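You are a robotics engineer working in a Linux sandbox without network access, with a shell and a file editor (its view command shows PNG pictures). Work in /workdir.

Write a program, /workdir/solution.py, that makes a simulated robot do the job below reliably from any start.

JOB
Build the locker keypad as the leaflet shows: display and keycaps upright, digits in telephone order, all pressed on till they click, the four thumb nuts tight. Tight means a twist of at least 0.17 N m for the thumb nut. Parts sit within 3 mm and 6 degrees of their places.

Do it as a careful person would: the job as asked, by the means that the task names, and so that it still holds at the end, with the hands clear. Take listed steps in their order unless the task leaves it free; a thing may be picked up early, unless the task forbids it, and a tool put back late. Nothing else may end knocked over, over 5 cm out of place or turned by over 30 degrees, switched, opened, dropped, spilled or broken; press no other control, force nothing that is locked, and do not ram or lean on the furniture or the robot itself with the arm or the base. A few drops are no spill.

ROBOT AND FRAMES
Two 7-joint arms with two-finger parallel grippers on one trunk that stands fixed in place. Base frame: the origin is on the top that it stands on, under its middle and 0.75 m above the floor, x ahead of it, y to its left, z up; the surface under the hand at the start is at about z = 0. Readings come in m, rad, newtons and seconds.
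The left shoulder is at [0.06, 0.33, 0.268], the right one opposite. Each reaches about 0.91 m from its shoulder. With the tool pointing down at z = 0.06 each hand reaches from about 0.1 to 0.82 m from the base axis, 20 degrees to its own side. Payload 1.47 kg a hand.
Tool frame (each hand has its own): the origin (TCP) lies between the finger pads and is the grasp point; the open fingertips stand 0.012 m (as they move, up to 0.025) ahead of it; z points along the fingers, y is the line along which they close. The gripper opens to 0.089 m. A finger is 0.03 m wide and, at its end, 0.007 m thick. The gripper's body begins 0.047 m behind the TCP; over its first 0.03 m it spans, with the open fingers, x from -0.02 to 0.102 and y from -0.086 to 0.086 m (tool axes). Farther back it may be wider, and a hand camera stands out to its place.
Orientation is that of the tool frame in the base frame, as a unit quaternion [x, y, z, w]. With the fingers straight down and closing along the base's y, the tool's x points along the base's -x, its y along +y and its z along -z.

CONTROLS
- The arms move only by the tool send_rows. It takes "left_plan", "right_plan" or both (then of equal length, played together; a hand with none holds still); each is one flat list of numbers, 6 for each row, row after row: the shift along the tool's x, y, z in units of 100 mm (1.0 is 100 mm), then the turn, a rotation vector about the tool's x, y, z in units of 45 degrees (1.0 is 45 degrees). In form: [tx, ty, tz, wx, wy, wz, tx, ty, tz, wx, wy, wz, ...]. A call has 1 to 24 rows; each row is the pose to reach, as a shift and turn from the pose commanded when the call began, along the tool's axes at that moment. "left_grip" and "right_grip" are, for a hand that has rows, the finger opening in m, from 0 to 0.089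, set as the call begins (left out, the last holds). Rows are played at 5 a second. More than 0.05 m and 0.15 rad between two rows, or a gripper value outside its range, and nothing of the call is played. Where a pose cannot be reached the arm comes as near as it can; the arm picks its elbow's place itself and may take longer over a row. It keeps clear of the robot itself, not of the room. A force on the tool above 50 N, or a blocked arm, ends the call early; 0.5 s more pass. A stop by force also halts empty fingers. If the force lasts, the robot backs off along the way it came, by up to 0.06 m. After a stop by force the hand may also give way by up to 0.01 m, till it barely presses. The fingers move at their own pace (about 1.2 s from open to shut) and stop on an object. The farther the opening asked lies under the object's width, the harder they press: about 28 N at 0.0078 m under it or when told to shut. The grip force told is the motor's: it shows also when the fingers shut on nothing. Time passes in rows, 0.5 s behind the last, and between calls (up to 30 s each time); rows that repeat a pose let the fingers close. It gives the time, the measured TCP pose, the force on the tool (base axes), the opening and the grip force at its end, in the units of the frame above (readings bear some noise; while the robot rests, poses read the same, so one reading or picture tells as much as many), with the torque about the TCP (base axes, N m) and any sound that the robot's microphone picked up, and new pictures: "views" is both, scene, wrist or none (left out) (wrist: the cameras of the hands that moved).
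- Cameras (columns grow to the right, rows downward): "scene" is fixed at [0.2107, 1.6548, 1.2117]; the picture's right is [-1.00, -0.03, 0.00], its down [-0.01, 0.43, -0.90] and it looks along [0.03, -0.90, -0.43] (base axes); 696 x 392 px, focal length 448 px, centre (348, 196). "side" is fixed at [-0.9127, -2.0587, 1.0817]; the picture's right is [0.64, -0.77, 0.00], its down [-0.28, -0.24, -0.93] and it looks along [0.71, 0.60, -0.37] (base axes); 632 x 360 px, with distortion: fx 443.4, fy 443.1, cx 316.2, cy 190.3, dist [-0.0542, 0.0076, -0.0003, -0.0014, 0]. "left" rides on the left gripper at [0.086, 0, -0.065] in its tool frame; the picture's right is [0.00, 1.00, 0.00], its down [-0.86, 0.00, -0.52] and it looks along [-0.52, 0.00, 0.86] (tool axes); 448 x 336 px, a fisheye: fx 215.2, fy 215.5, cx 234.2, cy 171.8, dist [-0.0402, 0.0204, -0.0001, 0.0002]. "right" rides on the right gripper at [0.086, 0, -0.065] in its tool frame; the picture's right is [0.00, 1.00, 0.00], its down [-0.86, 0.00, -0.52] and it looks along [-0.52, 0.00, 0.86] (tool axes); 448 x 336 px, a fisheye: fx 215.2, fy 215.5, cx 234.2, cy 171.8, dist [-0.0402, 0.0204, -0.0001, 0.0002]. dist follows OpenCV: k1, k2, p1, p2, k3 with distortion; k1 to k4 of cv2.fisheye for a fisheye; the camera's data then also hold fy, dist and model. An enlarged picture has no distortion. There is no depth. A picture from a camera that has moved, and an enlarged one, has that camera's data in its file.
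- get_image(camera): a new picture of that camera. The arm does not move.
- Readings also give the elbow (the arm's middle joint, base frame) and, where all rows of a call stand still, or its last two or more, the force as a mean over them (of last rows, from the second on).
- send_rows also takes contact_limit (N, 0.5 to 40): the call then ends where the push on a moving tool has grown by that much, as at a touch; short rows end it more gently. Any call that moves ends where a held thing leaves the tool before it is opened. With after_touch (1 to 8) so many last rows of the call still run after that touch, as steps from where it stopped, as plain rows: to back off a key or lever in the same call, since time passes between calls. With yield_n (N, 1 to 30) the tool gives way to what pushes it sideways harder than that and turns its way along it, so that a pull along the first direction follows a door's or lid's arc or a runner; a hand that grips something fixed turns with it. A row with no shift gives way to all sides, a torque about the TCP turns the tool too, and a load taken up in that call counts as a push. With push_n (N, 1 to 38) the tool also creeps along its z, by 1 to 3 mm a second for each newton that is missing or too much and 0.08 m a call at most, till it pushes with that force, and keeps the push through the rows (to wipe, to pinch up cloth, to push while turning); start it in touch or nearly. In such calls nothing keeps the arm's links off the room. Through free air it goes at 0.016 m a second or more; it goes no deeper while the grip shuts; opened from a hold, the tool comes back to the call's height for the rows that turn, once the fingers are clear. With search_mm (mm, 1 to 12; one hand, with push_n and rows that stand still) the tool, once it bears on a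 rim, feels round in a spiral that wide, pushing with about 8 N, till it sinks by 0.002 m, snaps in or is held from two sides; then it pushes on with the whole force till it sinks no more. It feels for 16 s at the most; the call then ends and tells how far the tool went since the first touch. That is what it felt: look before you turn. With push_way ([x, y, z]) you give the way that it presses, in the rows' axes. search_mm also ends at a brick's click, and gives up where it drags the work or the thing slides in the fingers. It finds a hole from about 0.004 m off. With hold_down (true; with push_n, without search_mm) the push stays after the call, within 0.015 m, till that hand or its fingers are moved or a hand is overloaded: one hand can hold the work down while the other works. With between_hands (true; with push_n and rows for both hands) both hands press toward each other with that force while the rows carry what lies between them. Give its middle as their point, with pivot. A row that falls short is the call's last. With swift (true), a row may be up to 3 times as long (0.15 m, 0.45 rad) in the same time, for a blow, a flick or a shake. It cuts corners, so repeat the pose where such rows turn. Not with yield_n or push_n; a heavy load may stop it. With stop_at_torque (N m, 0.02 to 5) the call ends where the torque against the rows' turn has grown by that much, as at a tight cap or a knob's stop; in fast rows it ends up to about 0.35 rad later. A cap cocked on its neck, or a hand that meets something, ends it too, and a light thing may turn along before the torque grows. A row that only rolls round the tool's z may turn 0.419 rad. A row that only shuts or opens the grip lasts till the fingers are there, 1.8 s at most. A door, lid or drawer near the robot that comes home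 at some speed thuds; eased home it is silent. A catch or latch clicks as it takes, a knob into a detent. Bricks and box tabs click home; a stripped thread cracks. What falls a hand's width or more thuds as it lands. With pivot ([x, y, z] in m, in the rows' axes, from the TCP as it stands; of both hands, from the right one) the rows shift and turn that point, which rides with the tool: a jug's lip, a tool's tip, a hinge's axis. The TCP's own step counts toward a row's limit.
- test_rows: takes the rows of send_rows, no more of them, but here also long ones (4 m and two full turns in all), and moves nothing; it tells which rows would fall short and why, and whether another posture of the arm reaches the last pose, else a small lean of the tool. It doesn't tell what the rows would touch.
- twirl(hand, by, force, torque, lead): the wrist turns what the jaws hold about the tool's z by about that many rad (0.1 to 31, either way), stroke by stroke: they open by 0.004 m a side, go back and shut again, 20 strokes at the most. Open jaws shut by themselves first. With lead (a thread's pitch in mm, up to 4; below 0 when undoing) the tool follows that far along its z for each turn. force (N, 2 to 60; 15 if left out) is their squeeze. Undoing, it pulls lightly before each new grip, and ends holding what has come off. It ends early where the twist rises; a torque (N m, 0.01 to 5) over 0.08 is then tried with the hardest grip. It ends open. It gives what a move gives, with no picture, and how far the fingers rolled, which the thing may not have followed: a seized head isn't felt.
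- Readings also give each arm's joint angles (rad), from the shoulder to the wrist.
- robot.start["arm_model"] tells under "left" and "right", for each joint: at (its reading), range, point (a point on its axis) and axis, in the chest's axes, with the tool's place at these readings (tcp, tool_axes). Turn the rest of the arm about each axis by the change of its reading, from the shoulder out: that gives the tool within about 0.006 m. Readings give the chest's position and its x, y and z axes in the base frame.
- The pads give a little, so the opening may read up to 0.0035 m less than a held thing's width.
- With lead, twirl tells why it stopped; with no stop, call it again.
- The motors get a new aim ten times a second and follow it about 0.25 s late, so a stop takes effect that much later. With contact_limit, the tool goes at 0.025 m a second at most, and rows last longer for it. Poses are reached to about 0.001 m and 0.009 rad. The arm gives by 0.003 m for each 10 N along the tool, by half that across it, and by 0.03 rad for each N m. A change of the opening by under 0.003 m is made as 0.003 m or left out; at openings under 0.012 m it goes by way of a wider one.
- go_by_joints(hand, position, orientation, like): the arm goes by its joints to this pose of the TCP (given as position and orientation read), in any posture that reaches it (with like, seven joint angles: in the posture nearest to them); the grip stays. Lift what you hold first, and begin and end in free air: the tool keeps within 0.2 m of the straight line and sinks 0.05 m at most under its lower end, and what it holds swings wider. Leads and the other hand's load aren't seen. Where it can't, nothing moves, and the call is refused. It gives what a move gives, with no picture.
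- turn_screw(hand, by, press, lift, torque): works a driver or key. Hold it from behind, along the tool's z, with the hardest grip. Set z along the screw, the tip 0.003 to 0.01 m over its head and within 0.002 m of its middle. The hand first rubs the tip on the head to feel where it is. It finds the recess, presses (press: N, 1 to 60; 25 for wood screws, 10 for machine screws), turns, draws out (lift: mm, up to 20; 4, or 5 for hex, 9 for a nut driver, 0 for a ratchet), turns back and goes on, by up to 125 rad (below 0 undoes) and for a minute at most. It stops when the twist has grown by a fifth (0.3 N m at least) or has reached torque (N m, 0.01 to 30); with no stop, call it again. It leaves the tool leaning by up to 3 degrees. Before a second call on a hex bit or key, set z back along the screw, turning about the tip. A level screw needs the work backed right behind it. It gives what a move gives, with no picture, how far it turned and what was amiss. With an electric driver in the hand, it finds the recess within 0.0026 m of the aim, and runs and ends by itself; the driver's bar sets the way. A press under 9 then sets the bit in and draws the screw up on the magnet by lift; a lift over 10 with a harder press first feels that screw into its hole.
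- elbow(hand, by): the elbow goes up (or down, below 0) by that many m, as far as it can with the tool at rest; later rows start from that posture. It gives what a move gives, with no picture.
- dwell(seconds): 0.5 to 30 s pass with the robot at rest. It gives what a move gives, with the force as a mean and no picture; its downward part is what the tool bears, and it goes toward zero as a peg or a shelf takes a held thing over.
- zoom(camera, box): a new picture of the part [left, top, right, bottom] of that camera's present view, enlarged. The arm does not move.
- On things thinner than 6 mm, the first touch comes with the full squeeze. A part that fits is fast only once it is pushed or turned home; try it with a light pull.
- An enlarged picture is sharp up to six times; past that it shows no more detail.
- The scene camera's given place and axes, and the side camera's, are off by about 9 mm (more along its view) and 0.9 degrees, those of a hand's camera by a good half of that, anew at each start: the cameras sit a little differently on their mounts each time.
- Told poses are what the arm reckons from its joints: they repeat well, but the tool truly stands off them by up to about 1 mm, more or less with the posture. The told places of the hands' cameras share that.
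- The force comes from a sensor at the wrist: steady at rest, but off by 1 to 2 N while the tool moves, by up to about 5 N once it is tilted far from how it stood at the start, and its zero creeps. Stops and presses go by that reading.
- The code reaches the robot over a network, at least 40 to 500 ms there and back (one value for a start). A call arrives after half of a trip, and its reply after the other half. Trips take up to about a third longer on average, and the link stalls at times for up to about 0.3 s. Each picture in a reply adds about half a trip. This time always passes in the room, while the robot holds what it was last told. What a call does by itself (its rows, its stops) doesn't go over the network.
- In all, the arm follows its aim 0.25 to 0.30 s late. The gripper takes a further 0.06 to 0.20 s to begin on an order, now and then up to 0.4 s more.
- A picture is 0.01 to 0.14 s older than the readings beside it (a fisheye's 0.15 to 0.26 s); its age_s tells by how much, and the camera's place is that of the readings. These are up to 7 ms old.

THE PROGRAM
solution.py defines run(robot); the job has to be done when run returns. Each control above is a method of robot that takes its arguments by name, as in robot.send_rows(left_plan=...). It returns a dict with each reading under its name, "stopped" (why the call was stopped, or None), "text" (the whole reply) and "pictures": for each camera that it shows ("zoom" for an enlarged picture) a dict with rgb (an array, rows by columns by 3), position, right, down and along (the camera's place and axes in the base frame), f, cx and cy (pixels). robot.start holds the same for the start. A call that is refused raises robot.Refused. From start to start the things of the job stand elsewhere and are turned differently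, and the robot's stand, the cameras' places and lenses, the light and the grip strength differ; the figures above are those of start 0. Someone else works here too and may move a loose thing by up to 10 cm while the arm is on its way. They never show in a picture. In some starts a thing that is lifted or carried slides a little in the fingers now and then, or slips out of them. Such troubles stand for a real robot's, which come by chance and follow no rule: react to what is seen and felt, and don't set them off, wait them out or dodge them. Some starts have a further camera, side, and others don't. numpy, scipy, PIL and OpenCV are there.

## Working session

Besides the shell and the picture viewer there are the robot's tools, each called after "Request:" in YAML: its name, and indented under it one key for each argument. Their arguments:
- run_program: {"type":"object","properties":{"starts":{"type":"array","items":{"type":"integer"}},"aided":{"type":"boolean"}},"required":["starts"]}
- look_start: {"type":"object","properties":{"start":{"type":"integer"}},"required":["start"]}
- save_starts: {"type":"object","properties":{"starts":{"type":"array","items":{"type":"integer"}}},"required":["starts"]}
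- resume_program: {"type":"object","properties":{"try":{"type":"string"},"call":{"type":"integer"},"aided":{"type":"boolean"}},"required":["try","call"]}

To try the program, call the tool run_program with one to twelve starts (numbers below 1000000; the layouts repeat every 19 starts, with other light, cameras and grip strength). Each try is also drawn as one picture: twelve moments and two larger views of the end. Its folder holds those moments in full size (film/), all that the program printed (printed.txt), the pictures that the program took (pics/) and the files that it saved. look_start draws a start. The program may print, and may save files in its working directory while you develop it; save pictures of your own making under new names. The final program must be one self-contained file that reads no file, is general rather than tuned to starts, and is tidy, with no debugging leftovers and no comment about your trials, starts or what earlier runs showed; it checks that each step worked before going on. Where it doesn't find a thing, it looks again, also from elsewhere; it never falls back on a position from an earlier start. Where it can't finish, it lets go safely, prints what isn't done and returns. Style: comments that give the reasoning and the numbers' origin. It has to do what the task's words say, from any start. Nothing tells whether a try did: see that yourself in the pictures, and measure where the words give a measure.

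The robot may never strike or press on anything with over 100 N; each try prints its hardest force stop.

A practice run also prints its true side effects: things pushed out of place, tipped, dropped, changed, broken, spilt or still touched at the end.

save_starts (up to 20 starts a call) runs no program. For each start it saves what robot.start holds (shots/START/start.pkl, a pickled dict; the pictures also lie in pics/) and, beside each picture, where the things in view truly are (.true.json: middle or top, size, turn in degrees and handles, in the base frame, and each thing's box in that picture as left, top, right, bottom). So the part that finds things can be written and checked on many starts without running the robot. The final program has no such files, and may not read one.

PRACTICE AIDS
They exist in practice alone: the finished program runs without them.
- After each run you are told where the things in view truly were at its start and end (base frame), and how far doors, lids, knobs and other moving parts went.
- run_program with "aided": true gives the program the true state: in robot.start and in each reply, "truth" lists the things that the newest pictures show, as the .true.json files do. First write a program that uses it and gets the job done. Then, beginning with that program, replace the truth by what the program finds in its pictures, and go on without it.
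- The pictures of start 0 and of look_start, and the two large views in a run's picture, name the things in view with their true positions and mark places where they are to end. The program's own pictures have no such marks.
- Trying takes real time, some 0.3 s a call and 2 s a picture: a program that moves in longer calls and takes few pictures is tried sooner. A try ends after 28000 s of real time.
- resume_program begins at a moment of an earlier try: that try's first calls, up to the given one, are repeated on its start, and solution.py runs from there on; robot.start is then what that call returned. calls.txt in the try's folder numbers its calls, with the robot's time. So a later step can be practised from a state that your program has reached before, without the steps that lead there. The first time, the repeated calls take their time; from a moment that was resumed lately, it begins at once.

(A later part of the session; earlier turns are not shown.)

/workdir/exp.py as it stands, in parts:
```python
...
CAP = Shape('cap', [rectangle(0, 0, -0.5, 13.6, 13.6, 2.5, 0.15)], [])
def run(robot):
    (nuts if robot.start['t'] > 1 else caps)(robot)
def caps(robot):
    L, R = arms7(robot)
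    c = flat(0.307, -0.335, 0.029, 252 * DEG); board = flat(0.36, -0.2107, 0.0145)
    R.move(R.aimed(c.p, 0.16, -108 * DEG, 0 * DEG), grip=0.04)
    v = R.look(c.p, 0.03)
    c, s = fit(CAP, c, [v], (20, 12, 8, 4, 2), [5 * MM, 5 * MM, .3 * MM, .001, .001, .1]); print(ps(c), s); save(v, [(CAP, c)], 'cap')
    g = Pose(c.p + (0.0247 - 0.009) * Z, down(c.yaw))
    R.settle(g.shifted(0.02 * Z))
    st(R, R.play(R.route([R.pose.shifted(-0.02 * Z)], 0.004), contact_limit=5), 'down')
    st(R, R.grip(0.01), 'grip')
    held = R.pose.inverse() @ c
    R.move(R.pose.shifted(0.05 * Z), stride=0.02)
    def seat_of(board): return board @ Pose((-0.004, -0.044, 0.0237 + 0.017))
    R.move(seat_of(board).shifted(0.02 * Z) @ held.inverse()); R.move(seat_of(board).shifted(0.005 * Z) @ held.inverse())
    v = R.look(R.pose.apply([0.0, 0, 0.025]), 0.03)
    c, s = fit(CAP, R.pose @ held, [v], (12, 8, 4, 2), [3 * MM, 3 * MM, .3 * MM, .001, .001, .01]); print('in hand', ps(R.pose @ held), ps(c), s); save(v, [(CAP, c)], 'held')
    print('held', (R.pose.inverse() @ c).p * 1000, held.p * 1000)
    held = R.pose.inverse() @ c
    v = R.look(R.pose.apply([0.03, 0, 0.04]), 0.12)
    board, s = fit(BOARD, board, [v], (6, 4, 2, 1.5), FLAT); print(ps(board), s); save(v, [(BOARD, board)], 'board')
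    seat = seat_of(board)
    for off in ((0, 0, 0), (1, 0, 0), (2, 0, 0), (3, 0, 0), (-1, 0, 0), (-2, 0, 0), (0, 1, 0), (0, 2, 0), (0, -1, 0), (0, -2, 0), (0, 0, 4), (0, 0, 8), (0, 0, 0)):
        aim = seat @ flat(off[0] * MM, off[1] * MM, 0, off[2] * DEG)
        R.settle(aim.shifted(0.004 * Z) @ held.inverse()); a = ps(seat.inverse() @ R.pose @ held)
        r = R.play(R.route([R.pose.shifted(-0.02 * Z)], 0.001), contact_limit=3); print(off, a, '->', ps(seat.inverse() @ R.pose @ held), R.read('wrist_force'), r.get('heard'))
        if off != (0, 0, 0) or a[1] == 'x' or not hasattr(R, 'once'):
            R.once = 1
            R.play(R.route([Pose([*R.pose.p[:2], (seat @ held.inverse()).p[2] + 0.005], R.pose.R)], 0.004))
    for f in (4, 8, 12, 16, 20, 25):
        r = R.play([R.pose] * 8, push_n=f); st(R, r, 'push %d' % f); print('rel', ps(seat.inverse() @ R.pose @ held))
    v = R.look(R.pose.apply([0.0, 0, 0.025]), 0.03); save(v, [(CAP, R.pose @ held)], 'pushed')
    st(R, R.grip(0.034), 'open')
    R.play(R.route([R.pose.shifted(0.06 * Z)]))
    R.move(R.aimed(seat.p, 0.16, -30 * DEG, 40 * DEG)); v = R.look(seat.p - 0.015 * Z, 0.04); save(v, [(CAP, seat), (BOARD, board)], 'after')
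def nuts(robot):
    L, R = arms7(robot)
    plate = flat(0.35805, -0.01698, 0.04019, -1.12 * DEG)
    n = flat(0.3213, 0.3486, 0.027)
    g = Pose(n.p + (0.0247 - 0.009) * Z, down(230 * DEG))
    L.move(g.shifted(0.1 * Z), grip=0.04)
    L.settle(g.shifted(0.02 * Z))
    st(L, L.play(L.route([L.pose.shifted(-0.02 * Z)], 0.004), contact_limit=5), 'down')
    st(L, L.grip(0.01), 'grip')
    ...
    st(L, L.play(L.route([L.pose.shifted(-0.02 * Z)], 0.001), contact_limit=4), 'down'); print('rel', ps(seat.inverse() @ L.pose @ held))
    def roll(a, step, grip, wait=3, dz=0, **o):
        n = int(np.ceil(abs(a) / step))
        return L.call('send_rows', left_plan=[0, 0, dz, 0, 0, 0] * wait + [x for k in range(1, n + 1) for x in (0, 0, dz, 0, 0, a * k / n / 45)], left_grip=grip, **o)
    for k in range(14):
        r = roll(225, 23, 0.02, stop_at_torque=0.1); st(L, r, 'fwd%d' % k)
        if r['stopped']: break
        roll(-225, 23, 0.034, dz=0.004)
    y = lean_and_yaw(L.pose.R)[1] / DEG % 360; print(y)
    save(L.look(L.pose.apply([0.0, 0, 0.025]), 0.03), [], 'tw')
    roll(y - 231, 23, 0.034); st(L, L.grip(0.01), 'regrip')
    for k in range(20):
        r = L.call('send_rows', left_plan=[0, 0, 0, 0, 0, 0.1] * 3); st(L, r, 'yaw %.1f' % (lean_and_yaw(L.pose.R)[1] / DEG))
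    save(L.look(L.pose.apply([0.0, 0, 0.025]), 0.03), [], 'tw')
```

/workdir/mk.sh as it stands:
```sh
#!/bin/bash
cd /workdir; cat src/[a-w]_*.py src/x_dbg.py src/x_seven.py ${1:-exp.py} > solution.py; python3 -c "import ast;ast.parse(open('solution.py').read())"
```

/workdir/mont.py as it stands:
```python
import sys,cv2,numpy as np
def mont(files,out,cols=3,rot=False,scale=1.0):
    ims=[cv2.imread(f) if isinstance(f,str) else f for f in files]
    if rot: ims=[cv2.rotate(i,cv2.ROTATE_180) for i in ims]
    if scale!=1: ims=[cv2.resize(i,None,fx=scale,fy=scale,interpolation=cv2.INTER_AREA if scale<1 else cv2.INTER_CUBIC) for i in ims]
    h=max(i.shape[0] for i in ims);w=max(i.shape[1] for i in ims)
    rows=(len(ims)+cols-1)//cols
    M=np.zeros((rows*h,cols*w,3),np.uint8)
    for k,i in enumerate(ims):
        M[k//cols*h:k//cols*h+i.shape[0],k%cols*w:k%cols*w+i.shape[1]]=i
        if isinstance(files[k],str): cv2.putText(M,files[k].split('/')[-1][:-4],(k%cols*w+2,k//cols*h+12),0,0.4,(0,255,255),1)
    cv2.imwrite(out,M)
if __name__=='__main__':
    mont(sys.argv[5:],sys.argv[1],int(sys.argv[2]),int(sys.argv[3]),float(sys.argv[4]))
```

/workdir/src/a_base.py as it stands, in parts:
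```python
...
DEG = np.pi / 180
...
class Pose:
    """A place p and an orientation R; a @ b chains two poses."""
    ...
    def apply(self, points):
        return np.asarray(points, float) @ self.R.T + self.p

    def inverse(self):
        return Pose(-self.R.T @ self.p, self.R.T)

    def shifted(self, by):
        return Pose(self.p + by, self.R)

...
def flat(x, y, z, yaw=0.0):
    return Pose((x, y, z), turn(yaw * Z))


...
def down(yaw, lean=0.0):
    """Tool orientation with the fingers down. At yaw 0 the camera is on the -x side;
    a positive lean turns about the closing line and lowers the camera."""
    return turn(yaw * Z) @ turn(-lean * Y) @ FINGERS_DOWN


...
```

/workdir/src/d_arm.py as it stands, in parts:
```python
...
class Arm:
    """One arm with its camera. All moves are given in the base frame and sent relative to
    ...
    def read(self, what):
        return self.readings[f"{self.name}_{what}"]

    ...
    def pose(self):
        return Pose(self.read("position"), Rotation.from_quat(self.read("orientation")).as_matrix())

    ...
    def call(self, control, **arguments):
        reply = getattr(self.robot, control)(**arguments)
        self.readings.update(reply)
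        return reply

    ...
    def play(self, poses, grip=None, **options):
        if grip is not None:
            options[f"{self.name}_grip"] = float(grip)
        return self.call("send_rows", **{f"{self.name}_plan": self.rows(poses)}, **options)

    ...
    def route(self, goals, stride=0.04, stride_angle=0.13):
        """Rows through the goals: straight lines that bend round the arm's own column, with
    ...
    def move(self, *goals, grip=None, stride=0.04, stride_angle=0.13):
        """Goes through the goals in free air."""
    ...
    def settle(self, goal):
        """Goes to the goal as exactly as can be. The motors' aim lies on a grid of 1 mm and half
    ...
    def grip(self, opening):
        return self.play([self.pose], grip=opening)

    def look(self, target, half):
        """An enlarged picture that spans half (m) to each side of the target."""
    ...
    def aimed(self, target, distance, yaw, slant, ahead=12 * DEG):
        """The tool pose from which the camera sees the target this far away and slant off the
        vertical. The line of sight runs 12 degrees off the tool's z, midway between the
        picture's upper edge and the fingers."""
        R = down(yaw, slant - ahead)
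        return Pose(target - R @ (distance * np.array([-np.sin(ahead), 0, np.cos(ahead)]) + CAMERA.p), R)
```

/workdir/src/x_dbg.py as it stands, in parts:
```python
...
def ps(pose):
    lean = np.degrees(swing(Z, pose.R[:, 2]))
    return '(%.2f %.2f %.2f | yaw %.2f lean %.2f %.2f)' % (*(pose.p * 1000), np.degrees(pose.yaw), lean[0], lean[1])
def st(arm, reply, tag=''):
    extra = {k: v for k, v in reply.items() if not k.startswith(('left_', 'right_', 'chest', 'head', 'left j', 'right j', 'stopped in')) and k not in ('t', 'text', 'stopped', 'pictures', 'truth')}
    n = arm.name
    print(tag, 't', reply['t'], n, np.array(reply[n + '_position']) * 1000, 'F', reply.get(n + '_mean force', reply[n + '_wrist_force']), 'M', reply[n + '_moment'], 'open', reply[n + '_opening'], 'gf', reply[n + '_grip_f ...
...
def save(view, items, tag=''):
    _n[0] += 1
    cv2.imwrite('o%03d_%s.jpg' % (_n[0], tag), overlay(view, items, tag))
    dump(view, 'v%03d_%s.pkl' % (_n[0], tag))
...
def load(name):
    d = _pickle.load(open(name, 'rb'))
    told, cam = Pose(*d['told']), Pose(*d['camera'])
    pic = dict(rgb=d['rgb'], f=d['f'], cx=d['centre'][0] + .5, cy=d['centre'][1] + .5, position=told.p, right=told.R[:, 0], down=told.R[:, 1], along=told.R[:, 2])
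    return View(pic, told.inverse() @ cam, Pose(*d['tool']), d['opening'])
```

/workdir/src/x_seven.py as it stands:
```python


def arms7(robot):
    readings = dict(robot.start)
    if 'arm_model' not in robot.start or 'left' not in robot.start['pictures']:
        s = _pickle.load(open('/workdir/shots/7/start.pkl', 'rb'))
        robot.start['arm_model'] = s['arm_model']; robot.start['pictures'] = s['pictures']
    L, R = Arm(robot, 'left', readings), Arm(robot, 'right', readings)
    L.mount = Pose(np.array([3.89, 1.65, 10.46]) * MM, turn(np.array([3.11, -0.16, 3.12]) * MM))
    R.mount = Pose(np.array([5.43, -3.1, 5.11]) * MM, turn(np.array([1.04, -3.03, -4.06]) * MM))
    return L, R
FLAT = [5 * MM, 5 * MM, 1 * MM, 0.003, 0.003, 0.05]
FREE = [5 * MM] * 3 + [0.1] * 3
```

Request:
resume_program:
  try: "017_start7"
  call: 177

```text
start 7: the program ran to its end; ended at 479 s after 63 calls; force stops 0; side effects: none; picture: runs/023_start7/film.png
truly, at the start (base frame, m): grey keypad housing middle [0.37, -0.02, 0.032], turned -90.0 degrees; green circuit board middle [0.36, -0.21, 0.025], turned -90.0 degrees; front plate middle [0.37, 0.215, 0.035], turned -90.0 degrees; display middle [0.404, 0.376, 0.021], turned 80.0 degrees; thumb nut middle [0.301, 0.403, 0.02], turned -160.0 degrees; thumb nut middle [0.322, 0.349, 0.02], turned 109.0 degrees; thumb nut middle [0.162, 0.221, 0.008], turned -110.0 degrees; thumb nut middle [0.175, 0.354, 0.008], turned -17.0 degrees; one keycap middle [0.489, -0.361, 0.02], turned -79.0 degrees; two keycap middle [0.179, -0.377, 0.008], turned 95.0 degrees; three keycap middle [0.422, -0.489, 0.008], turned 154.0 degrees; four keycap middle [0.207, -0.44, 0.02], turned -169.0 degrees; five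 keycap middle [0.414, -0.325, 0.02], turned -113.0 degrees; six keycap middle [0.307, -0.335, 0.02], turned 162.0 degrees; seven keycap middle [0.207, -0.32, 0.02], turned -127.0 degrees; eight keycap middle [0.566, -0.325, 0.02], turned -151.0 degrees
truly, at the end (base frame, m): grey keypad housing middle [0.367, -0.017, 0.032], turned -91.0 degrees; green circuit board middle [0.36, -0.016, 0.037], turned -91.0 degrees; front plate middle [0.358, -0.016, 0.053], turned -91.0 degrees; display middle [0.454, -0.018, 0.035], turned -91.0 degrees; thumb nut middle [0.301, 0.403, 0.02], turned -160.0 degrees; thumb nut middle [0.156, 0.034, 0.008], turned -72.0 degrees; thumb nut middle [0.162, 0.221, 0.008], turned -110.0 degrees; thumb nut middle [0.175, 0.354, 0.008], turned -17.0 degrees; one keycap middle [0.489, -0.361, 0.02], turned -79.0 degrees; two keycap middle [0.179, -0.377, 0.008], turned 95.0 degrees; three keycap middle [0.422, -0.489, 0.008], turned 154.0 degrees; four keycap middle [0.207, -0.44, 0.02], turned -169.0 degrees; five keycap middle [0.414, -0.325, 0.02], turned -113.0 degrees; six keycap middle [0.307, -0.335, 0.02], turned 162.0 degrees; seven keycap middle [0.207, -0.32, 0.02], turned -127.0 degrees; eight keycap middle [0.566, -0.325, 0.02], turned -151.0 degrees
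0.3, 0.5, 0.4] M [-0.07, 0.05, 0.01] open 0.02 gf 0.1  
fwd12 t 437.2 left [221.4  50.4  78.5] F [0.8, 0.7, -0.1] M [-0.09, 0.09, 0.0] open 0.02 gf 0.0  
fwd13 t 445.0 left [221.3  50.2  77.8] F [0.5, 0.4, 0.2] M [-0.07, 0.07, 0.0] open 0.02 gf 0.1  
229.1343426412026
regrip t 451.9 left [221.   50.3  76.9] F [0.59, 0.27, 0.24] M [-0.05, 0.07, 0.0] open 0.0099 gf 0.0  
yaw -133.8 t 453.2 left [221.   50.4  76.9] F [0.49, 0.3, 0.31] M [-0.03, 0.03, 0.01] open 0.0099 gf 0.1  
yaw -138.2 t 454.5 left [221.   50.4  76.9] F [0.47, 0.31, 0.24] M [-0.05, 0.04, 0.01] open 0.0099 gf 0.1  
yaw -143.1 t 455.8 left [221.1  50.4  76.9] F [0.61, 0.35, 0.3] M [-0.06, 0.07, 0.01] open 0.0099 gf 0.1  
yaw -147.5 t 457.1 left [221.1  50.4  76.9] F [0.49, 0.19, 0.39] M [-0.03, 0.04, 0.02] open 0.0099 gf 0.0  
yaw -151.9 t 458.4 left [221.1  50.3  76.9] F [0.54, 0.37, 0.2] M [-0.04, 0.07, 0.01] open 0.0099 gf 0.1  
yaw -156.3 t 459.8 left [221.   50.6  77. ] F [0.48, 0.38, 0.25] M [-0.03, 0.05, 0.0] open 0.0099 gf 0.0  
yaw -160.8 t 461.1 left [221.   50.6  76.9] F [0.28, 0.32, 0.2] M [-0.05, 0.02, 0.0] open 0.0099 gf 0.1  
yaw -165.4 t 462.4 left [221.1  50.6  76.9] F [0.43, 0.28, 0.35] M [-0.03, 0.04, 0.01] open 0.0099 gf 0.0  
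yaw -169.9 t 463.7 left [221.2  50.6  76.9] F [0.43, 0.29, 0.29] M [-0.02, 0.03, 0.01] open 0.0099 gf 0.1  
yaw -174.3 t 465.0 left [221.1  50.5  76.9] F [0.41, 0.35, 0.3] M [-0.03, 0.01, 0.0] open 0.0099 gf 0.1  
yaw -178.9 t 466.3 left [221.1  50.5  76.9] F [0.49, 0.22, 0.3] M [-0.04, 0.06, 0.0] open 0.0099 gf 0.0  
yaw 176.7 t 467.6 left [221.2  50.6  76.9] F [0.42, 0.24, 0.2] M [-0.03, 0.03, 0.0] open 0.0099 gf 0.0  
yaw 172.2 t 469.0 left [221.2  50.6  76.9] F [0.4, 0.35, 0.15] M [-0.03, 0.04, 0.0] open 0.0099 gf 0.0  
yaw 167.6 t 470.3 left [221.4  50.6  76.9] F [0.45, 0.36, 0.14] M [-0.02, 0.07, 0.0] open 0.0099 gf 0.0  
yaw 163.3 t 471.6 left [221.5  50.6  76.9] F [0.45, 0.36, 0.25] M [-0.07, 0.03, 0.0] open 0.0099 gf 0.0  
yaw 158.4 t 472.9 left [221.5  50.5  77. ] F [0.31, 0.36, 0.15] M [-0.06, 0.04, 0.0] open 0.0099 gf 0.0  
yaw 154.1 t 474.2 left [221.5  50.5  77. ] F [0.2, 0.34, 0.36] M [-0.06, 0.01, 0.0] open 0.0099 gf 0.0  
yaw 149.6 t 475.5 left [221.5  50.5  77. ] F [0.4, 0.44, 0.2] M [-0.02, 0.06, 0.0] open 0.0099 gf 0.0  
yaw 145.0 t 476.9 left [221.5  50.5  77. ] F [0.38, 0.38, 0.35] M [-0.04, 0.05, 0.01] open 0.0099 gf 0.1  
yaw 140.7 t 478.2 left [221.7  50.7  77.2] F [0.29, 0.42, 0.23] M [-0.05, 0.01, 0.0] open 0.0099 gf 0.0
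```

Request:
run_program:
  starts: [7]

```text
start 7: the program ran to its end; ended at 112 s after 73 calls; force stops 0; side effects: none; picture: runs/024_start7/film.png
truly, at the start (base frame, m): grey keypad housing middle [0.37, -0.02, 0.032], turned -90.0 degrees; green circuit board middle [0.36, -0.21, 0.025], turned -90.0 degrees; front plate middle [0.37, 0.215, 0.035], turned -90.0 degrees; display middle [0.404, 0.376, 0.021], turned 80.0 degrees; thumb nut middle [0.301, 0.403, 0.02], turned -160.0 degrees; thumb nut middle [0.322, 0.349, 0.02], turned 109.0 degrees; thumb nut middle [0.162, 0.221, 0.008], turned -110.0 degrees; thumb nut middle [0.175, 0.354, 0.008], turned -17.0 degrees; one keycap middle [0.489, -0.361, 0.02], turned -79.0 degrees; two keycap middle [0.179, -0.377, 0.008], turned 95.0 degrees; three keycap middle [0.422, -0.489, 0.008], turned 154.0 degrees; four keycap middle [0.207, -0.44, 0.02], turned -169.0 degrees; five keycap middle [0.414, -0.325, 0.02], turned -113.0 degrees; six keycap middle [0.307, -0.335, 0.02], turned 162.0 degrees; seven keycap middle [0.207, -0.32, 0.02], turned -127.0 degrees; eight keycap middle [0.566, -0.325, 0.02], turned -151.0 degrees
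truly, at the end (base frame, m): grey keypad housing middle [0.37, -0.02, 0.032], turned -90.0 degrees; green circuit board middle [0.362, -0.209, 0.025], turned -90.0 degrees; front plate middle [0.37, 0.215, 0.035], turned -90.0 degrees; display middle [0.404, 0.376, 0.021], turned 80.0 degrees; thumb nut middle [0.301, 0.403, 0.02], turned -160.0 degrees; thumb nut middle [0.322, 0.349, 0.02], turned 109.0 degrees; thumb nut middle [0.162, 0.221, 0.008], turned -110.0 degrees; thumb nut middle [0.175, 0.354, 0.008], turned -17.0 degrees; one keycap middle [0.489, -0.361, 0.02], turned -79.0 degrees; two keycap middle [0.179, -0.377, 0.008], turned 95.0 degrees; three keycap middle [0.422, -0.489, 0.008], turned 154.0 degrees; four keycap middle [0.207, -0.44, 0.02], turned -169.0 degrees; five keycap middle [0.414, -0.325, 0.02], turned -113.0 degrees; six keycap middle [0.358, -0.253, 0.04], turned -90.0 degrees; seven keycap middle [0.207, -0.32, 0.02], turned -127.0 degrees; eight keycap middle [0.566, -0.325, 0.02], turned -151.0 degrees
None
(2, 0, 0) (1.89 0.25 3.46 | yaw -0.12 lean 0.11 -0.05) -> (1.89 0.46 -1.54 | yaw -0.12 lean 0.11 -0.05) [0.0, -0.2, 0.3] None
(3, 0, 0) (2.99 -0.15 3.96 | yaw -0.12 lean 0.11 -0.05) -> (3.19 0.25 -0.54 | yaw -0.12 lean 0.11 -0.05) [-0.2, -0.1, 0.9] None
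(-1, 0, 0) (-1.71 -0.14 3.56 | yaw -0.12 lean 0.11 -0.05) -> (-0.81 0.06 -5.54 | yaw -0.12 lean 0.11 -0.05) [-0.1, 0.2, 1.2] None
(-2, 0, 0) (-2.31 0.06 3.76 | yaw -0.12 lean 0.11 -0.05) -> (-1.31 0.16 -5.54 | yaw -0.12 lean 0.11 -0.05) [-0.1, 0.0, 0.4] None
(0, 1, 0) (0.29 0.75 3.86 | yaw -0.12 lean 0.11 -0.05) -> (0.39 0.66 -1.84 | yaw -0.12 lean 0.11 -0.05) [0.0, 0.0, 0.1] None
(0, 2, 0) (-0.31 2.16 3.56 | yaw -0.12 lean 0.11 -0.05) -> (0.09 1.76 -5.64 | yaw -0.12 lean 0.11 -0.05) [0.1, -0.2, 0.6] None
(0, -1, 0) (0.19 -1.35 3.86 | yaw -0.12 lean 0.11 -0.05) -> (0.19 -0.64 -1.64 | yaw -0.12 lean 0.11 -0.05) [-0.1, -0.1, 0.2] None
(0, -2, 0) (-0.11 -2.25 3.76 | yaw -0.12 lean 0.11 -0.05) -> (0.19 -2.14 -1.14 | yaw -0.12 lean 0.11 -0.05) [-0.1, 0.1, 0.6] None
(0, 0, 4) (0.12 0.19 3.86 | yaw 4.13 lean -0.25 0.28) -> (0.09 0.36 -5.63 | yaw 4.13 lean -0.02 0.40) [-0.4, -0.2, 1.2] None
(0, 0, 8) (-0.36 0.24 3.56 | yaw 7.79 lean -0.24 -0.07) -> (0.14 0.24 -5.74 | yaw 7.92 lean -0.24 -0.08) [-0.2, 0.1, 1.1] None
(0, 0, 0) (-0.01 0.25 3.96 | yaw -0.00 lean 0.11 -0.05) -> (-0.01 0.26 -5.44 | yaw -0.00 lean 0.11 -0.05) [0.1, 0.0, 0.5] None
push 4 t 94.1 right [ 357.5 -253.8   65.5] F [-1.31, -0.42, 4.06] M [0.01, 0.02, -0.01] open 0.0281 gf 27.9  
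rel (0.39 0.46 -5.54 | yaw -0.00 lean 0.11 -0.05)
push 8 t 96.5 right [ 357.9 -253.5   65.4] F [-1.91, -1.08, 7.7] M [-0.07, 0.07, 0.0] open 0.0281 gf 27.0  
rel (0.82 0.76 -5.64 | yaw -0.00 lean 0.11 -0.17)
push 12 t 98.8 right [ 358.2 -253.6   64.5] F [-2.83, -1.12, 10.74] M [-0.05, 0.06, 0.01] open 0.0281 gf 27.5  {'heard': 'snap'}
rel (1.09 0.66 -6.54 | yaw -0.00 lean 0.11 -0.05)
push 16 t 101.1 right [ 358.7 -253.4   64.5] F [-4.28, -1.11, 15.49] M [0.01, 0.13, 0.0] open 0.0281 gf 27.8  
rel (1.59 0.89 -6.54 | yaw 0.11 lean 0.23 -0.05)
push 20 t 103.4 right [ 358.8 -253.6   64.2] F [-5.06, -1.33, 19.42] M [-0.04, 0.17, 0.01] open 0.0281 gf 27.8  
rel (1.72 0.69 -6.85 | yaw -0.00 lean 0.23 -0.17)
push 25 t 105.7 right [ 358.9 -253.5   64.1] F [-6.74, -2.33, 24.57] M [-0.04, 0.21, 0.01] open 0.0281 gf 27.6  
rel (1.79 0.79 -6.94 | yaw -0.00 lean 0.23 -0.05)
open t 108.0 right [ 358.6 -253.6   64.1] F [0.04, -0.06, 0.11] M [-0.01, -0.01, -0.01] open 0.034 gf 0.0
```

```bash
cd /workdir; cat runs/023_start7/printed.txt runs/024_start7/printed.txt | cut -c1-200; python3 mont.py v/a.png 3 0 0.6 runs/024_start7/o*.jpg
```

```text
down t 332.0 left [321.5 348.9  43.4] F [0.9, 0.6, 0.6] M [-0.1, 0.13, 0.01] open 0.04 gf 0.0  
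grip t 333.6 left [321.3 348.9  43.3] F [0.81, 0.35, 0.85] M [-0.05, 0.12, 0.0] open 0.0248 gf 28.4  
in hand (221.81 52.14 75.20 | yaw -1.28 lean 0.15 -0.05) (221.82 52.67 75.17 | yaw -1.28 lean 0.15 -0.06) 0.6764705882352942
(357.81 -16.80 40.72 | yaw -0.98 lean -0.03 0.02) 0.9476439790575916
rel (-0.36 -0.04 17.33 | yaw 0.22 lean -0.32 -0.07)
down t 343.8 left [221.8  50.9  83.3] F [0.6, 0.0, 1.0] M [0.01, 0.11, 0.0] open 0.0248 gf 28.2 STOP stopped in row 9 (left hand): the force on the tool changed by as much as was asked; the c 
rel (-0.15 -0.54 11.23 | yaw 0.22 lean -0.32 -0.07)
fwd0 t 347.2 left [221.8  51.3  83.2] F [1.0, 0.5, 0.5] M [-0.04, 0.15, 0.0] open 0.0248 gf 17.4  
fwd1 t 355.3 left [221.3  50.2  82.7] F [0.7, 0.2, 0.2] M [-0.04, 0.11, 0.0] open 0.02 gf 0.0  
fwd2 t 362.5 left [220.9  50.6  82.5] F [0.8, 0.1, 0.5] M [-0.01, 0.12, 0.0] open 0.02 gf 0.1  
fwd3 t 370.0 left [221.2  50.6  82. ] F [0.8, 0.1, 0.3] M [-0.02, 0.11, -0.01] open 0.02 gf 0.0  
fwd4 t 377.5 left [220.8  50.8  81.5] F [1.0, 0.2, 0.0] M [-0.02, 0.15, -0.01] open 0.02 gf 0.1  
fwd5 t 384.7 left [221.4  49.9  81.7] F [1.3, -0.1, 0.1] M [-0.01, 0.15, 0.0] open 0.02 gf 0.1  
fwd6 t 392.2 left [221.3  50.7  80.6] F [0.8, 0.2, 0.1] M [-0.03, 0.12, 0.0] open 0.02 gf 0.1  
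fwd7 t 399.6 left [220.8  50.4  79.7] F [0.8, 0.3, -0.5] M [-0.04, 0.12, 0.0] open 0.02 gf 0.1  
fwd8 t 407.1 left [220.8  50.3  79.8] F [0.5, 0.3, -0.1] M [-0.05, 0.07, 0.0] open 0.02 gf 0.0  
fwd9 t 414.7 left [221.3  50.3  79.3] F [0.9, -0.1, 0.1] M [0.03, 0.13, 0.01] open 0.02 gf 0.0  
fwd10 t 422.1 left [220.9  50.2  79.5] F [0.6, 0.2, -0.1] M [-0.04, 0.08, 0.01] open 0.02 gf 0.0  
fwd11 t 429.7 left [221.2  50.3  78.7] F [0.3, 0.5, 0.4] M [-0.07, 0.05, 0.01] open 0.02 gf 0.1  
fwd12 t 437.2 left [221.4  50.4  78.5] F [0.8, 0.7, -0.1] M [-0.09, 0.09, 0.0] open 0.02 gf 0.0  
fwd13 t 445.0 left [221.3  50.2  77.8] F [0.5, 0.4, 0.2] M [-0.07, 0.07, 0.0] open 0.02 gf 0.1  
229.1343426412026
regrip t 451.9 left [221.   50.3  76.9] F [0.59, 0.27, 0.24] M [-0.05, 0.07, 0.0] open 0.0099 gf 0.0  
yaw -133.8 t 453.2 left [221.   50.4  76.9] F [0.49, 0.3, 0.31] M [-0.03, 0.03, 0.01] open 0.0099 gf 0.1  
yaw -138.2 t 454.5 left [221.   50.4  76.9] F [0.47, 0.31, 0.24] M [-0.05, 0.04, 0.01] open 0.0099 gf 0.1  
yaw -143.1 t 455.8 left [221.1  50.4  76.9] F [0.61, 0.35, 0.3] M [-0.06, 0.07, 0.01] open 0.0099 gf 0.1  
yaw -147.5 t 457.1 left [221.1  50.4  76.9] F [0.49, 0.19, 0.39] M [-0.03, 0.04, 0.02] open 0.0099 gf 0.0  
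yaw -151.9 t 458.4 left [221.1  50.3  76.9] F [0.54, 0.37, 0.2] M [-0.04, 0.07, 0.01] open 0.0099 gf 0.1  
yaw -156.3 t 459.8 left [221.   50.6  77. ] F [0.48, 0.38, 0.25] M [-0.03, 0.05, 0.0] open 0.0099 gf 0.0  
yaw -160.8 t 461.1 left [221.   50.6  76.9] F [0.28, 0.32, 0.2] M [-0.05, 0.02, 0.0] open 0.0099 gf 0.1  
yaw -165.4 t 462.4 left [221.1  50.6  76.9] F [0.43, 0.28, 0.35] M [-0.03, 0.04, 0.01] open 0.0099 gf 0.0  
yaw -169.9 t 463.7 left [221.2  50.6  76.9] F [0.43, 0.29, 0.29] M [-0.02, 0.03, 0.01] open 0.0099 gf 0.1  
yaw -174.3 t 465.0 left [221.1  50.5  76.9] F [0.41, 0.35, 0.3] M [-0.03, 0.01, 0.0] open 0.0099 gf 0.1  
yaw -178.9 t 466.3 left [221.1  50.5  76.9] F [0.49, 0.22, 0.3] M [-0.04, 0.06, 0.0] open 0.0099 gf 0.0  
yaw 176.7 t 467.6 left [221.2  50.6  76.9] F [0.42, 0.24, 0.2] M [-0.03, 0.03, 0.0] open 0.0099 gf 0.0  
yaw 172.2 t 469.0 left [221.2  50.6  76.9] F [0.4, 0.35, 0.15] M [-0.03, 0.04, 0.0] open 0.0099 gf 0.0  
yaw 167.6 t 470.3 left [221.4  50.6  76.9] F [0.45, 0.36, 0.14] M [-0.02, 0.07, 0.0] open 0.0099 gf 0.0  
yaw 163.3 t 471.6 left [221.5  50.6  76.9] F [0.45, 0.36, 0.25] M [-0.07, 0.03, 0.0] open 0.0099 gf 0.0  
yaw 158.4 t 472.9 left [221.5  50.5  77. ] F [0.31, 0.36, 0.15] M [-0.06, 0.04, 0.0] open 0.0099 gf 0.0  
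yaw 154.1 t 474.2 left [221.5  50.5  77. ] F [0.2, 0.34, 0.36] M [-0.06, 0.01, 0.0] open 0.0099 gf 0.0  
yaw 149.6 t 475.5 left [221.5  50.5  77. ] F [0.4, 0.44, 0.2] M [-0.02, 0.06, 0.0] open 0.0099 gf 0.0  
yaw 145.0 t 476.9 left [221.5  50.5  77. ] F [0.38, 0.38, 0.35] M [-0.04, 0.05, 0.01] open 0.0099 gf 0.1  
yaw 140.7 t 478.2 left [221.7  50.7  77.2] F [0.29, 0.42, 0.23] M [-0.05, 0.01, 0.0] open 0.0099 gf 0.0  
(307.44 -335.57 29.10 | yaw -107.38 lean 0.00 0.00) 0.8181818181818182
down t 7.8 right [ 307.5 -335.4   44.7] F [0.0, -0.1, 0.3] M [0.01, -0.01, 0.0] open 0.04 gf 0.0  
grip t 9.1 right [ 307.5 -335.4   44.8] F [0.14, -0.01, 0.41] M [0.03, 0.04, -0.01] open 0.0281 gf 27.9  
in hand (355.00 -254.49 60.70 | yaw -0.18 lean 0.09 -0.07) (353.94 -254.77 60.69 | yaw -0.06 lean 0.09 -0.07) 0.8863636363636364
held [ 0.93 -0.3  15.7 ] [-0.13 -0.02 15.7 ]
(360.22 -210.54 14.62 | yaw 0.05 lean -0.02 -0.01) 0.8900804289544236
(0, 0, 0) (-0.01 -0.25 3.56 | yaw -0.12 lean 0.11 -0.05) -> (0.19 -0.24 -5.54 | yaw -0.12 lean 0.11 -0.05) [0.4, -0.1, 0.9] None
(1, 0, 0) (0.79 0.35 3.86 | yaw -0.12 lean 0.11 -0.05) -> (0.69 0.56 -5.44 | yaw -0.12 lean 0.11 -0.05) [0.0, 0.3, 0.7] None
(2, 0, 0) (1.89 0.25 3.46 | yaw -0.12 lean 0.11 -0.05) -> (1.89 0.46 -1.54 | yaw -0.12 lean 0.11 -0.05) [0.0, -0.2, 0.3] None
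(3, 0, 0) (2.99 -0.15 3.96 | yaw -0.12 lean 0.11 -0.05) -> (3.19 0.25 -0.54 | yaw -0.12 lean 0.11 -0.05) [-0.2, -0.1, 0.9] None
(-1, 0, 0) (-1.71 -0.14 3.56 | yaw -0.12 lean 0.11 -0.05) -> (-0.81 0.06 -5.54 | yaw -0.12 lean 0.11 -0.05) [-0.1, 0.2, 1.2] None
(-2, 0, 0) (-2.31 0.06 3.76 | yaw -0.12 lean 0.11 -0.05) -> (-1.31 0.16 -5.54 | yaw -0.12 lean 0.11 -0.05) [-0.1, 0.0, 0.4] None
(0, 1, 0) (0.29 0.75 3.86 | yaw -0.12 lean 0.11 -0.05) -> (0.39 0.66 -1.84 | yaw -0.12 lean 0.11 -0.05) [0.0, 0.0, 0.1] None
(0, 2, 0) (-0.31 2.16 3.56 | yaw -0.12 lean 0.11 -0.05) -> (0.09 1.76 -5.64 | yaw -0.12 lean 0.11 -0.05) [0.1, -0.2, 0.6] None
(0, -1, 0) (0.19 -1.35 3.86 | yaw -0.12 lean 0.11 -0.05) -> (0.19 -0.64 -1.64 | yaw -0.12 lean 0.11 -0.05) [-0.1, -0.1, 0.2] None
(0, -2, 0) (-0.11 -2.25 3.76 | yaw -0.12 lean 0.11 -0.05) -> (0.19 -2.14 -1.14 | yaw -0.12 lean 0.11 -0.05) [-0.1, 0.1, 0.6] None
(0, 0, 4) (0.12 0.19 3.86 | yaw 4.13 lean -0.25 0.28) -> (0.09 0.36 -5.63 | yaw 4.13 lean -0.02 0.40) [-0.4, -0.2, 1.2] None
(0, 0, 8) (-0.36 0.24 3.56 | yaw 7.79 lean -0.24 -0.07) -> (0.14 0.24 -5.74 | yaw 7.92 lean -0.24 -0.08) [-0.2, 0.1, 1.1] None
(0, 0, 0) (-0.01 0.25 3.96 | yaw -0.00 lean 0.11 -0.05) -> (-0.01 0.26 -5.44 | yaw -0.00 lean 0.11 -0.05) [0.1, 0.0, 0.5] None
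push 4 t 94.1 right [ 357.5 -253.8   65.5] F [-1.31, -0.42, 4.06] M [0.01, 0.02, -0.01] open 0.0281 gf 27.9  
rel (0.39 0.46 -5.54 | yaw -0.00 lean 0.11 -0.05)
push 8 t 96.5 right [ 357.9 -253.5   65.4] F [-1.91, -1.08, 7.7] M [-0.07, 0.07, 0.0] open 0.0281 gf 27.0  
rel (0.82 0.76 -5.64 | yaw -0.00 lean 0.11 -0.17)
push 12 t 98.8 right [ 358.2 -253.6   64.5] F [-2.83, -1.12, 10.74] M [-0.05, 0.06, 0.01] open 0.0281 gf 27.5  {'heard': 'snap'}
rel (1.09 0.66 -6.54 | yaw -0.00 lean 0.11 -0.05)
push 16 t 101.1 right [ 358.7 -253.4   64.5] F [-4.28, -1.11, 15.49] M [0.01, 0.13, 0.0] open 0.0281 gf 27.8  
rel (1.59 0.89 -6.54 | yaw 0.11 lean 0.23 -0.05)
push 20 t 103.4 right [ 358.8 -253.6   64.2] F [-5.06, -1.33, 19.42] M [-0.04, 0.17, 0.01] open 0.0281 gf 27.8  
rel (1.72 0.69 -6.85 | yaw -0.00 lean 0.23 -0.17)
push 25 t 105.7 right [ 358.9 -253.5   64.1] F [-6.74, -2.33, 24.57] M [-0.04, 0.21, 0.01] open 0.0281 gf 27.6  
rel (1.79 0.79 -6.94 | yaw -0.00 lean 0.23 -0.05)
open t 108.0 right [ 358.6 -253.6   64.1] F [0.04, -0.06, 0.11] M [-0.01, -0.01, -0.01] open 0.034 gf 0.0  
```

View /workdir/v/a.png

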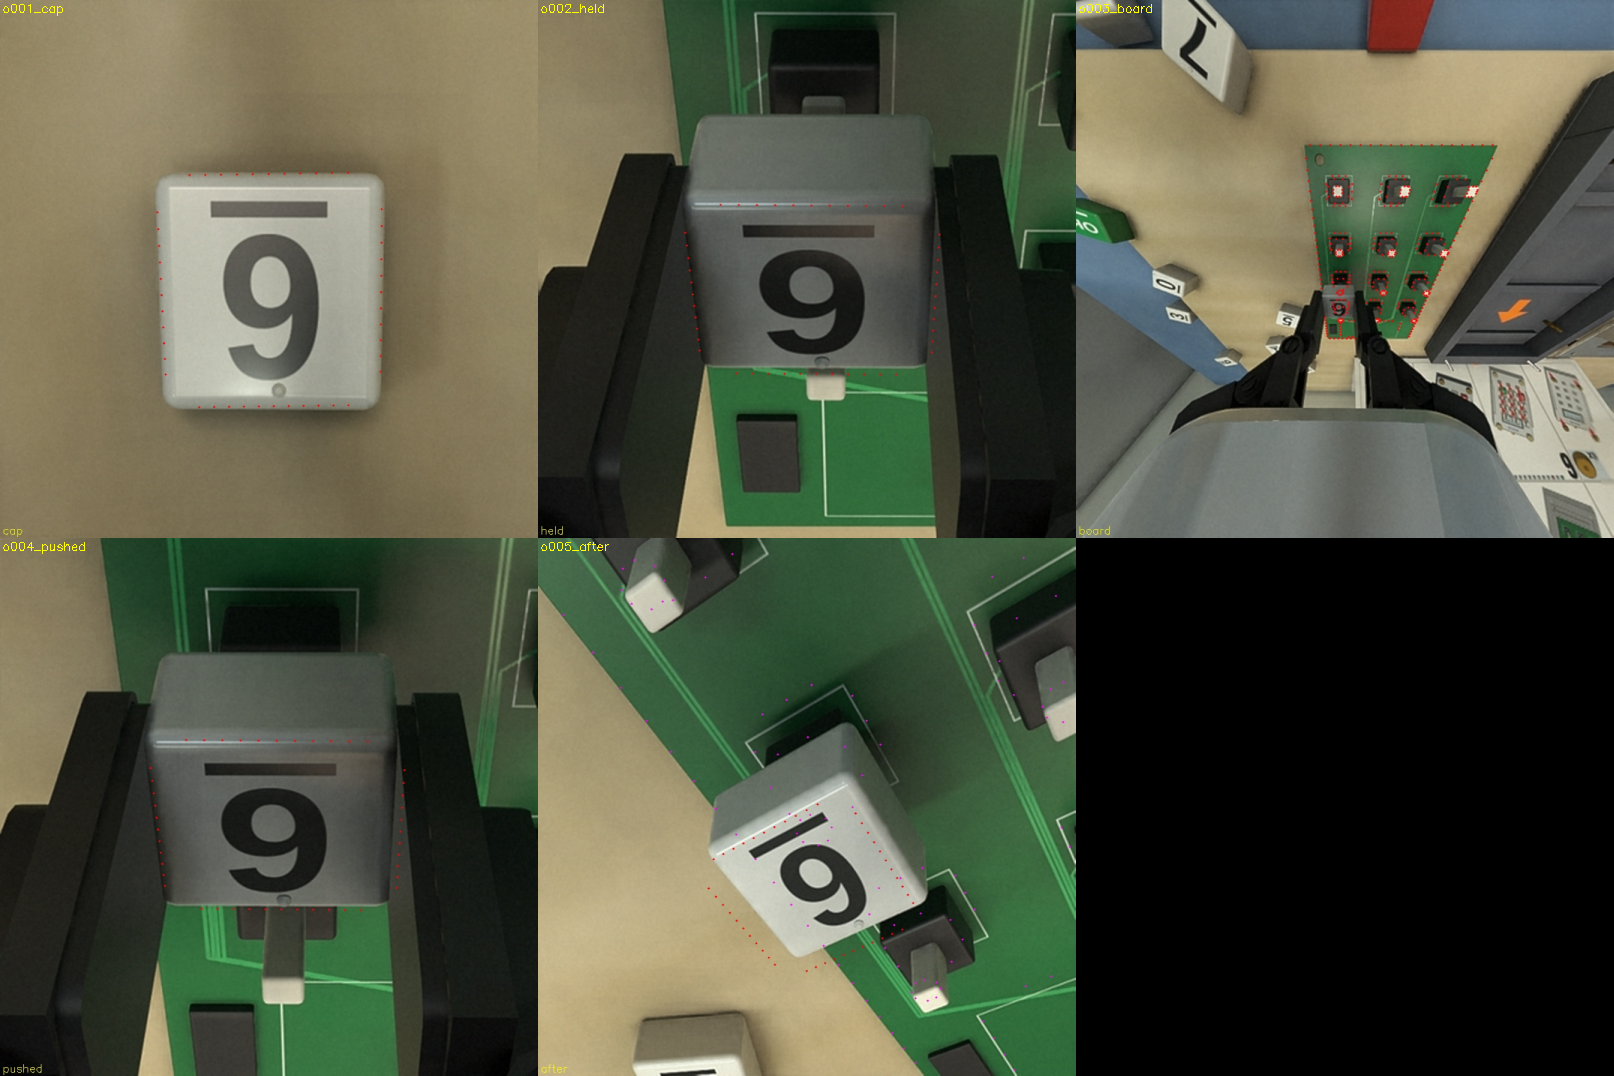

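```bash
cd /workdir && python3 - <<'EOF'
import json,glob
for s in range(19):
    th={}
    for f in sorted(glob.glob(f'shots/{s}/pics/*.true.json')):
        for t in json.load(open(f))['things']:
            th[(t['name'],tuple(t['centre']))]=t
    print(s,[(t['name'].replace(' keycap','').replace('thumb ',''),[round(1000*x) for x in t['centre']],t['tilt']) for t in th.values() if t['tilt']>3])
EOF
```

```text
0 [('nut', [183, 449, 8], 180), ('two', [229, -490, 14], 27), ('four', [188, -181, 15], 33)]
1 []
2 [('display', [524, 542, 19], 13), ('nut', [190, 301, 10], 35), ('six', [306, -378, 17], 33)]
3 [('display', [396, 536, 20], 13), ('five', [489, -381, 15], 33)]
4 [('four', [184, -42, 15], 21), ('eight', [547, -285, 14], 30)]
5 [('nut', [177, 255, 12], 90), ('two', [311, -384, 14], 31)]
6 [('two', [185, -491, 14], 29), ('okay', [191, -361, 15], 39)]
7 []
8 []
9 [('nut', [190, 501, 12], 54), ('one', [542, -382, 14], 32), ('four', [256, -382, 16], 27)]
10 [('four', [305, -482, 14], 31)]
11 [('nut', [157, 525, 8], 180), ('two', [184, -208, 15], 20)]
12 [('display', [513, 644, 18], 11), ('two', [188, -59, 15], 32)]
13 [('eight', [518, -484, 14], 29)]
14 [('display', [385, 432, 21], 15), ('four', [177, -419, 14], 90), ('clear', [181, -368, 14], 28)]
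15 [('nut', [190, 316, 10], 34), ('seven', [190, -277, 15], 37)]
16 [('nut', [208, 666, 8], 180), ('six', [186, -65, 15], 33)]
17 [('display', [425, 540, 19], 12), ('two', [190, -311, 15], 36), ('six', [180, -73, 14], 25)]
18 [('one', [462, -288, 14], 28)]
```

```bash
cd /workdir && python3 - <<'EOF'
s=open('exp.py').read()
a=s.index("def run(robot):"); b=s.index("def nuts(robot):")
new='''def run(robot):
    (nuts if robot.start['t'] > 1 else flipped)(robot)
def strokes(L, count):
    for k in range(count):
        r = roll(L, 225, 23, 0.02, stop_at_torque=0.1); st(L, r, 'fwd%d' % k)
        if r['stopped'] or L.opening < 0.022: break
        roll(L, -225, 23, 0.034, dz=0.004)
def roll(L, a, step, grip, wait=3, dz=0, **o):
    n = int(np.ceil(abs(a) / step))
    return L.call('send_rows', left_plan=[0, 0, dz, 0, 0, 0] * wait + [x for k in range(1, n + 1) for x in (0, 0, dz, 0, 0, a * k / n / 45)], left_grip=grip, **o)
def flipped(robot):
    readings = dict(robot.start)
    L, R = Arm(robot, 'left', readings), Arm(robot, 'right', readings)
    R.move(Pose((0.3, -0.45, 0.3), down(-60 * DEG)))
    n = flat(0.208, 0.666, 0.015)
    L.move(L.aimed(n.p, 0.16, 230 * DEG, 10 * DEG), grip=0.04)
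    save(L.look(n.p, 0.03), [], 'nut')
    g = Pose(n.p + (0.0247 - 0.009) * Z, down(230 * DEG))
    L.settle(g.shifted(0.02 * Z))
    st(L, L.play(L.route([L.pose.shifted(-0.02 * Z)], 0.004), contact_limit=5), 'down')
    st(L, L.grip(0.01), 'grip')
    held = L.pose.inverse() @ n
    L.move(L.pose.shifted(0.09 * Z), stride=0.02)
    seat = flat(0.362 - 0.137, 0.18 + 0.066, 0.0405 + 0.015)
    L.move(seat.shifted(0.05 * Z) @ held.inverse())
    L.settle(seat.shifted(0.017 * Z) @ held.inverse()); print('rel', ps(seat.inverse() @ L.pose @ held))
    save(L.look(L.pose.apply([0.0, 0, 0.025]), 0.03), [], 'held')
    st(L, L.play(L.route([L.pose.shifted(-0.02 * Z)], 0.001), contact_limit=5), 'down'); rel = seat.inverse() @ L.pose @ held; print('rel', ps(rel))
    if rel.p[2] > 0.008:
        r = L.play([L.pose] * 3, push_n=6, search_mm=4); st(L, r, '   search'); rel = seat.inverse() @ L.pose @ held; print('rel', ps(rel))
    if rel.p[2] > 0.008: return
    strokes(L, 5)
    save(L.look(L.pose.apply([0.0, 0, 0.025]), 0.03), [], 'tw')
    st(L, L.grip(0.01), 'grip'); st(L, L.play(L.route([L.pose.shifted(0.005 * Z)], 0.001), contact_limit=3), 'pull')
'''
s=s[:a]+new+s[b:]
a=s.index("    def roll(a, step"); b=s.index("    y = lean_and_yaw")
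s=s[:a]+'''    if (seat.inverse() @ L.pose @ held).p[2] > 0.008:
        r = L.play([L.pose] * 3, push_n=6, search_mm=3); st(L, r, '   search'); print('rel', ps(seat.inverse() @ L.pose @ held))
    strokes(L, 14)
'''+s[b:].replace('roll(y - 231','roll(L, y - 231')
open('exp.py','w').write(s)
EOF
./mk.sh
```

```text
(no output)
```

Request:
resume_program:
  try: "017_start7"
  call: 177

```text
start 7: the program ran to its end; ended at 464 s after 58 calls; force stops 0; side effects: keypad nut1 is still touched; picture: runs/025_start7/film.png
truly, at the start (base frame, m): grey keypad housing middle [0.37, -0.02, 0.032], turned -90.0 degrees; green circuit board middle [0.36, -0.21, 0.025], turned -90.0 degrees; front plate middle [0.37, 0.215, 0.035], turned -90.0 degrees; display middle [0.404, 0.376, 0.021], turned 80.0 degrees; thumb nut middle [0.301, 0.403, 0.02], turned -160.0 degrees; thumb nut middle [0.322, 0.349, 0.02], turned 109.0 degrees; thumb nut middle [0.162, 0.221, 0.008], turned -110.0 degrees; thumb nut middle [0.175, 0.354, 0.008], turned -17.0 degrees; one keycap middle [0.489, -0.361, 0.02], turned -79.0 degrees; two keycap middle [0.179, -0.377, 0.008], turned 95.0 degrees; three keycap middle [0.422, -0.489, 0.008], turned 154.0 degrees; four keycap middle [0.207, -0.44, 0.02], turned -169.0 degrees; five keycap middle [0.414, -0.325, 0.02], turned -113.0 degrees; six keycap middle [0.307, -0.335, 0.02], turned 162.0 degrees; seven keycap middle [0.207, -0.32, 0.02], turned -127.0 degrees; eight keycap middle [0.566, -0.325, 0.02], turned -151.0 degrees
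truly, at the end (base frame, m): grey keypad housing middle [0.367, -0.017, 0.032], turned -91.0 degrees; green circuit board middle [0.36, -0.016, 0.037], turned -91.0 degrees; front plate middle [0.358, -0.017, 0.053], turned -91.0 degrees; display middle [0.454, -0.018, 0.035], turned -91.0 degrees; thumb nut middle [0.301, 0.403, 0.02], turned -160.0 degrees; thumb nut middle [0.223, 0.052, 0.048], turned 67.0 degrees; thumb nut middle [0.162, 0.221, 0.008], turned -110.0 degrees; thumb nut middle [0.175, 0.354, 0.008], turned -17.0 degrees; one keycap middle [0.489, -0.361, 0.02], turned -79.0 degrees; two keycap middle [0.179, -0.377, 0.008], turned 95.0 degrees; three keycap middle [0.422, -0.489, 0.008], turned 154.0 degrees; four keycap middle [0.207, -0.44, 0.02], turned -169.0 degrees; five keycap middle [0.414, -0.325, 0.02], turned -113.0 degrees; six keycap middle [0.307, -0.335, 0.02], turned 162.0 degrees; seven keycap middle [0.207, -0.32, 0.02], turned -127.0 degrees; eight keycap middle [0.566, -0.325, 0.02], turned -151.0 degrees
gf 18.6  
fwd9 t 432.4 left [222.5  51.   72.4] F [-0.4, -0.9, 0.2] M [-0.05, 0.09, -0.13] open 0.0237 gf 17.4 STOP stopped in row 12 (left hand): the torque grew by the amount asked; the commanded pose is  
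51.43902591024326
regrip t 437.6 left [223.5  51.7  72.8] F [-0.02, 0.58, 0.66] M [-0.02, 0.18, 0.03] open 0.0237 gf 27.7  
yaw -133.1 t 438.9 left [223.5  51.7  72.8] F [0.39, 0.43, 0.39] M [-0.06, 0.12, 0.16] open 0.0237 gf 27.7  
yaw -137.3 t 440.2 left [223.6  51.8  72.8] F [0.6, 0.21, 0.41] M [0.03, 0.11, 0.12] open 0.0239 gf 28.2  
yaw -141.9 t 441.6 left [223.7  51.9  72.8] F [0.55, -0.01, 0.43] M [-0.07, 0.1, 0.24] open 0.0239 gf 26.8  
yaw -146.3 t 442.9 left [223.6  51.7  72.7] F [1.29, 2.88, 0.9] M [0.07, 0.02, 0.19] open 0.0239 gf 27.8  
yaw -150.7 t 444.2 left [223.5  51.6  72.7] F [0.17, 0.19, 0.52] M [-0.05, 0.03, 0.21] open 0.0244 gf 27.9  
yaw -155.2 t 445.5 left [223.8  51.7  72.7] F [0.78, 0.22, 0.41] M [0.02, 0.04, 0.17] open 0.0244 gf 27.9  
yaw -159.9 t 446.8 left [222.8  51.6  72.7] F [0.61, -0.11, 0.78] M [-0.04, 0.06, 0.14] open 0.0248 gf 28.0  
yaw -164.3 t 448.1 left [223.1  51.7  72.7] F [1.01, 0.03, 0.51] M [-0.03, 0.07, 0.19] open 0.0248 gf 27.6  
yaw -169.1 t 449.4 left [223.   51.6  72.7] F [0.53, -0.05, 0.65] M [-0.03, 0.06, 0.11] open 0.0248 gf 27.5  
yaw -173.6 t 450.8 left [223.   51.6  72.7] F [0.46, 0.06, 0.51] M [-0.01, 0.04, 0.1] open 0.0248 gf 27.9  
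yaw -178.2 t 452.1 left [223.3  51.7  72.7] F [0.9, -0.05, 0.36] M [-0.09, 0.08, 0.06] open 0.0244 gf 27.7  
yaw 177.3 t 453.4 left [223.   51.6  72.7] F [0.57, 0.13, 0.52] M [-0.03, 0.06, 0.11] open 0.0239 gf 27.6  
yaw 173.1 t 454.7 left [223.3  51.6  72.7] F [0.49, -0.08, 0.54] M [-0.02, -0.02, 0.24] open 0.0239 gf 27.6  
yaw 168.9 t 456.0 left [223.5  51.7  72.8] F [0.82, -0.43, 0.31] M [-0.11, 0.05, 0.33] open 0.0244 gf 28.3  
yaw 164.0 t 457.3 left [222.8  51.7  72.8] F [0.54, 0.25, 0.63] M [-0.03, 0.13, 0.08] open 0.0248 gf 28.2  
yaw 159.4 t 458.6 left [223.1  51.6  72.8] F [0.63, -0.35, 0.27] M [-0.08, 0.1, 0.21] open 0.0248 gf 28.0  
yaw 155.0 t 460.0 left [223.1  51.6  72.8] F [0.36, -0.09, 0.45] M [0.04, 0.0, 0.08] open 0.0248 gf 27.8  
yaw 150.5 t 461.3 left [223.   51.7  72.7] F [0.46, 0.41, 0.4] M [-0.08, 0.09, 0.03] open 0.0248 gf 28.2  
yaw 145.8 t 462.6 left [223.2  51.5  72.7] F [0.48, -0.07, 0.3] M [-0.04, 0.07, -0.02] open 0.0244 gf 28.0  
yaw 141.2 t 463.9 left [223.1  51.6  72.7] F [0.41, 0.19, 0.48] M [-0.03, 0.0, 0.02] open 0.0239 gf 28.1
```

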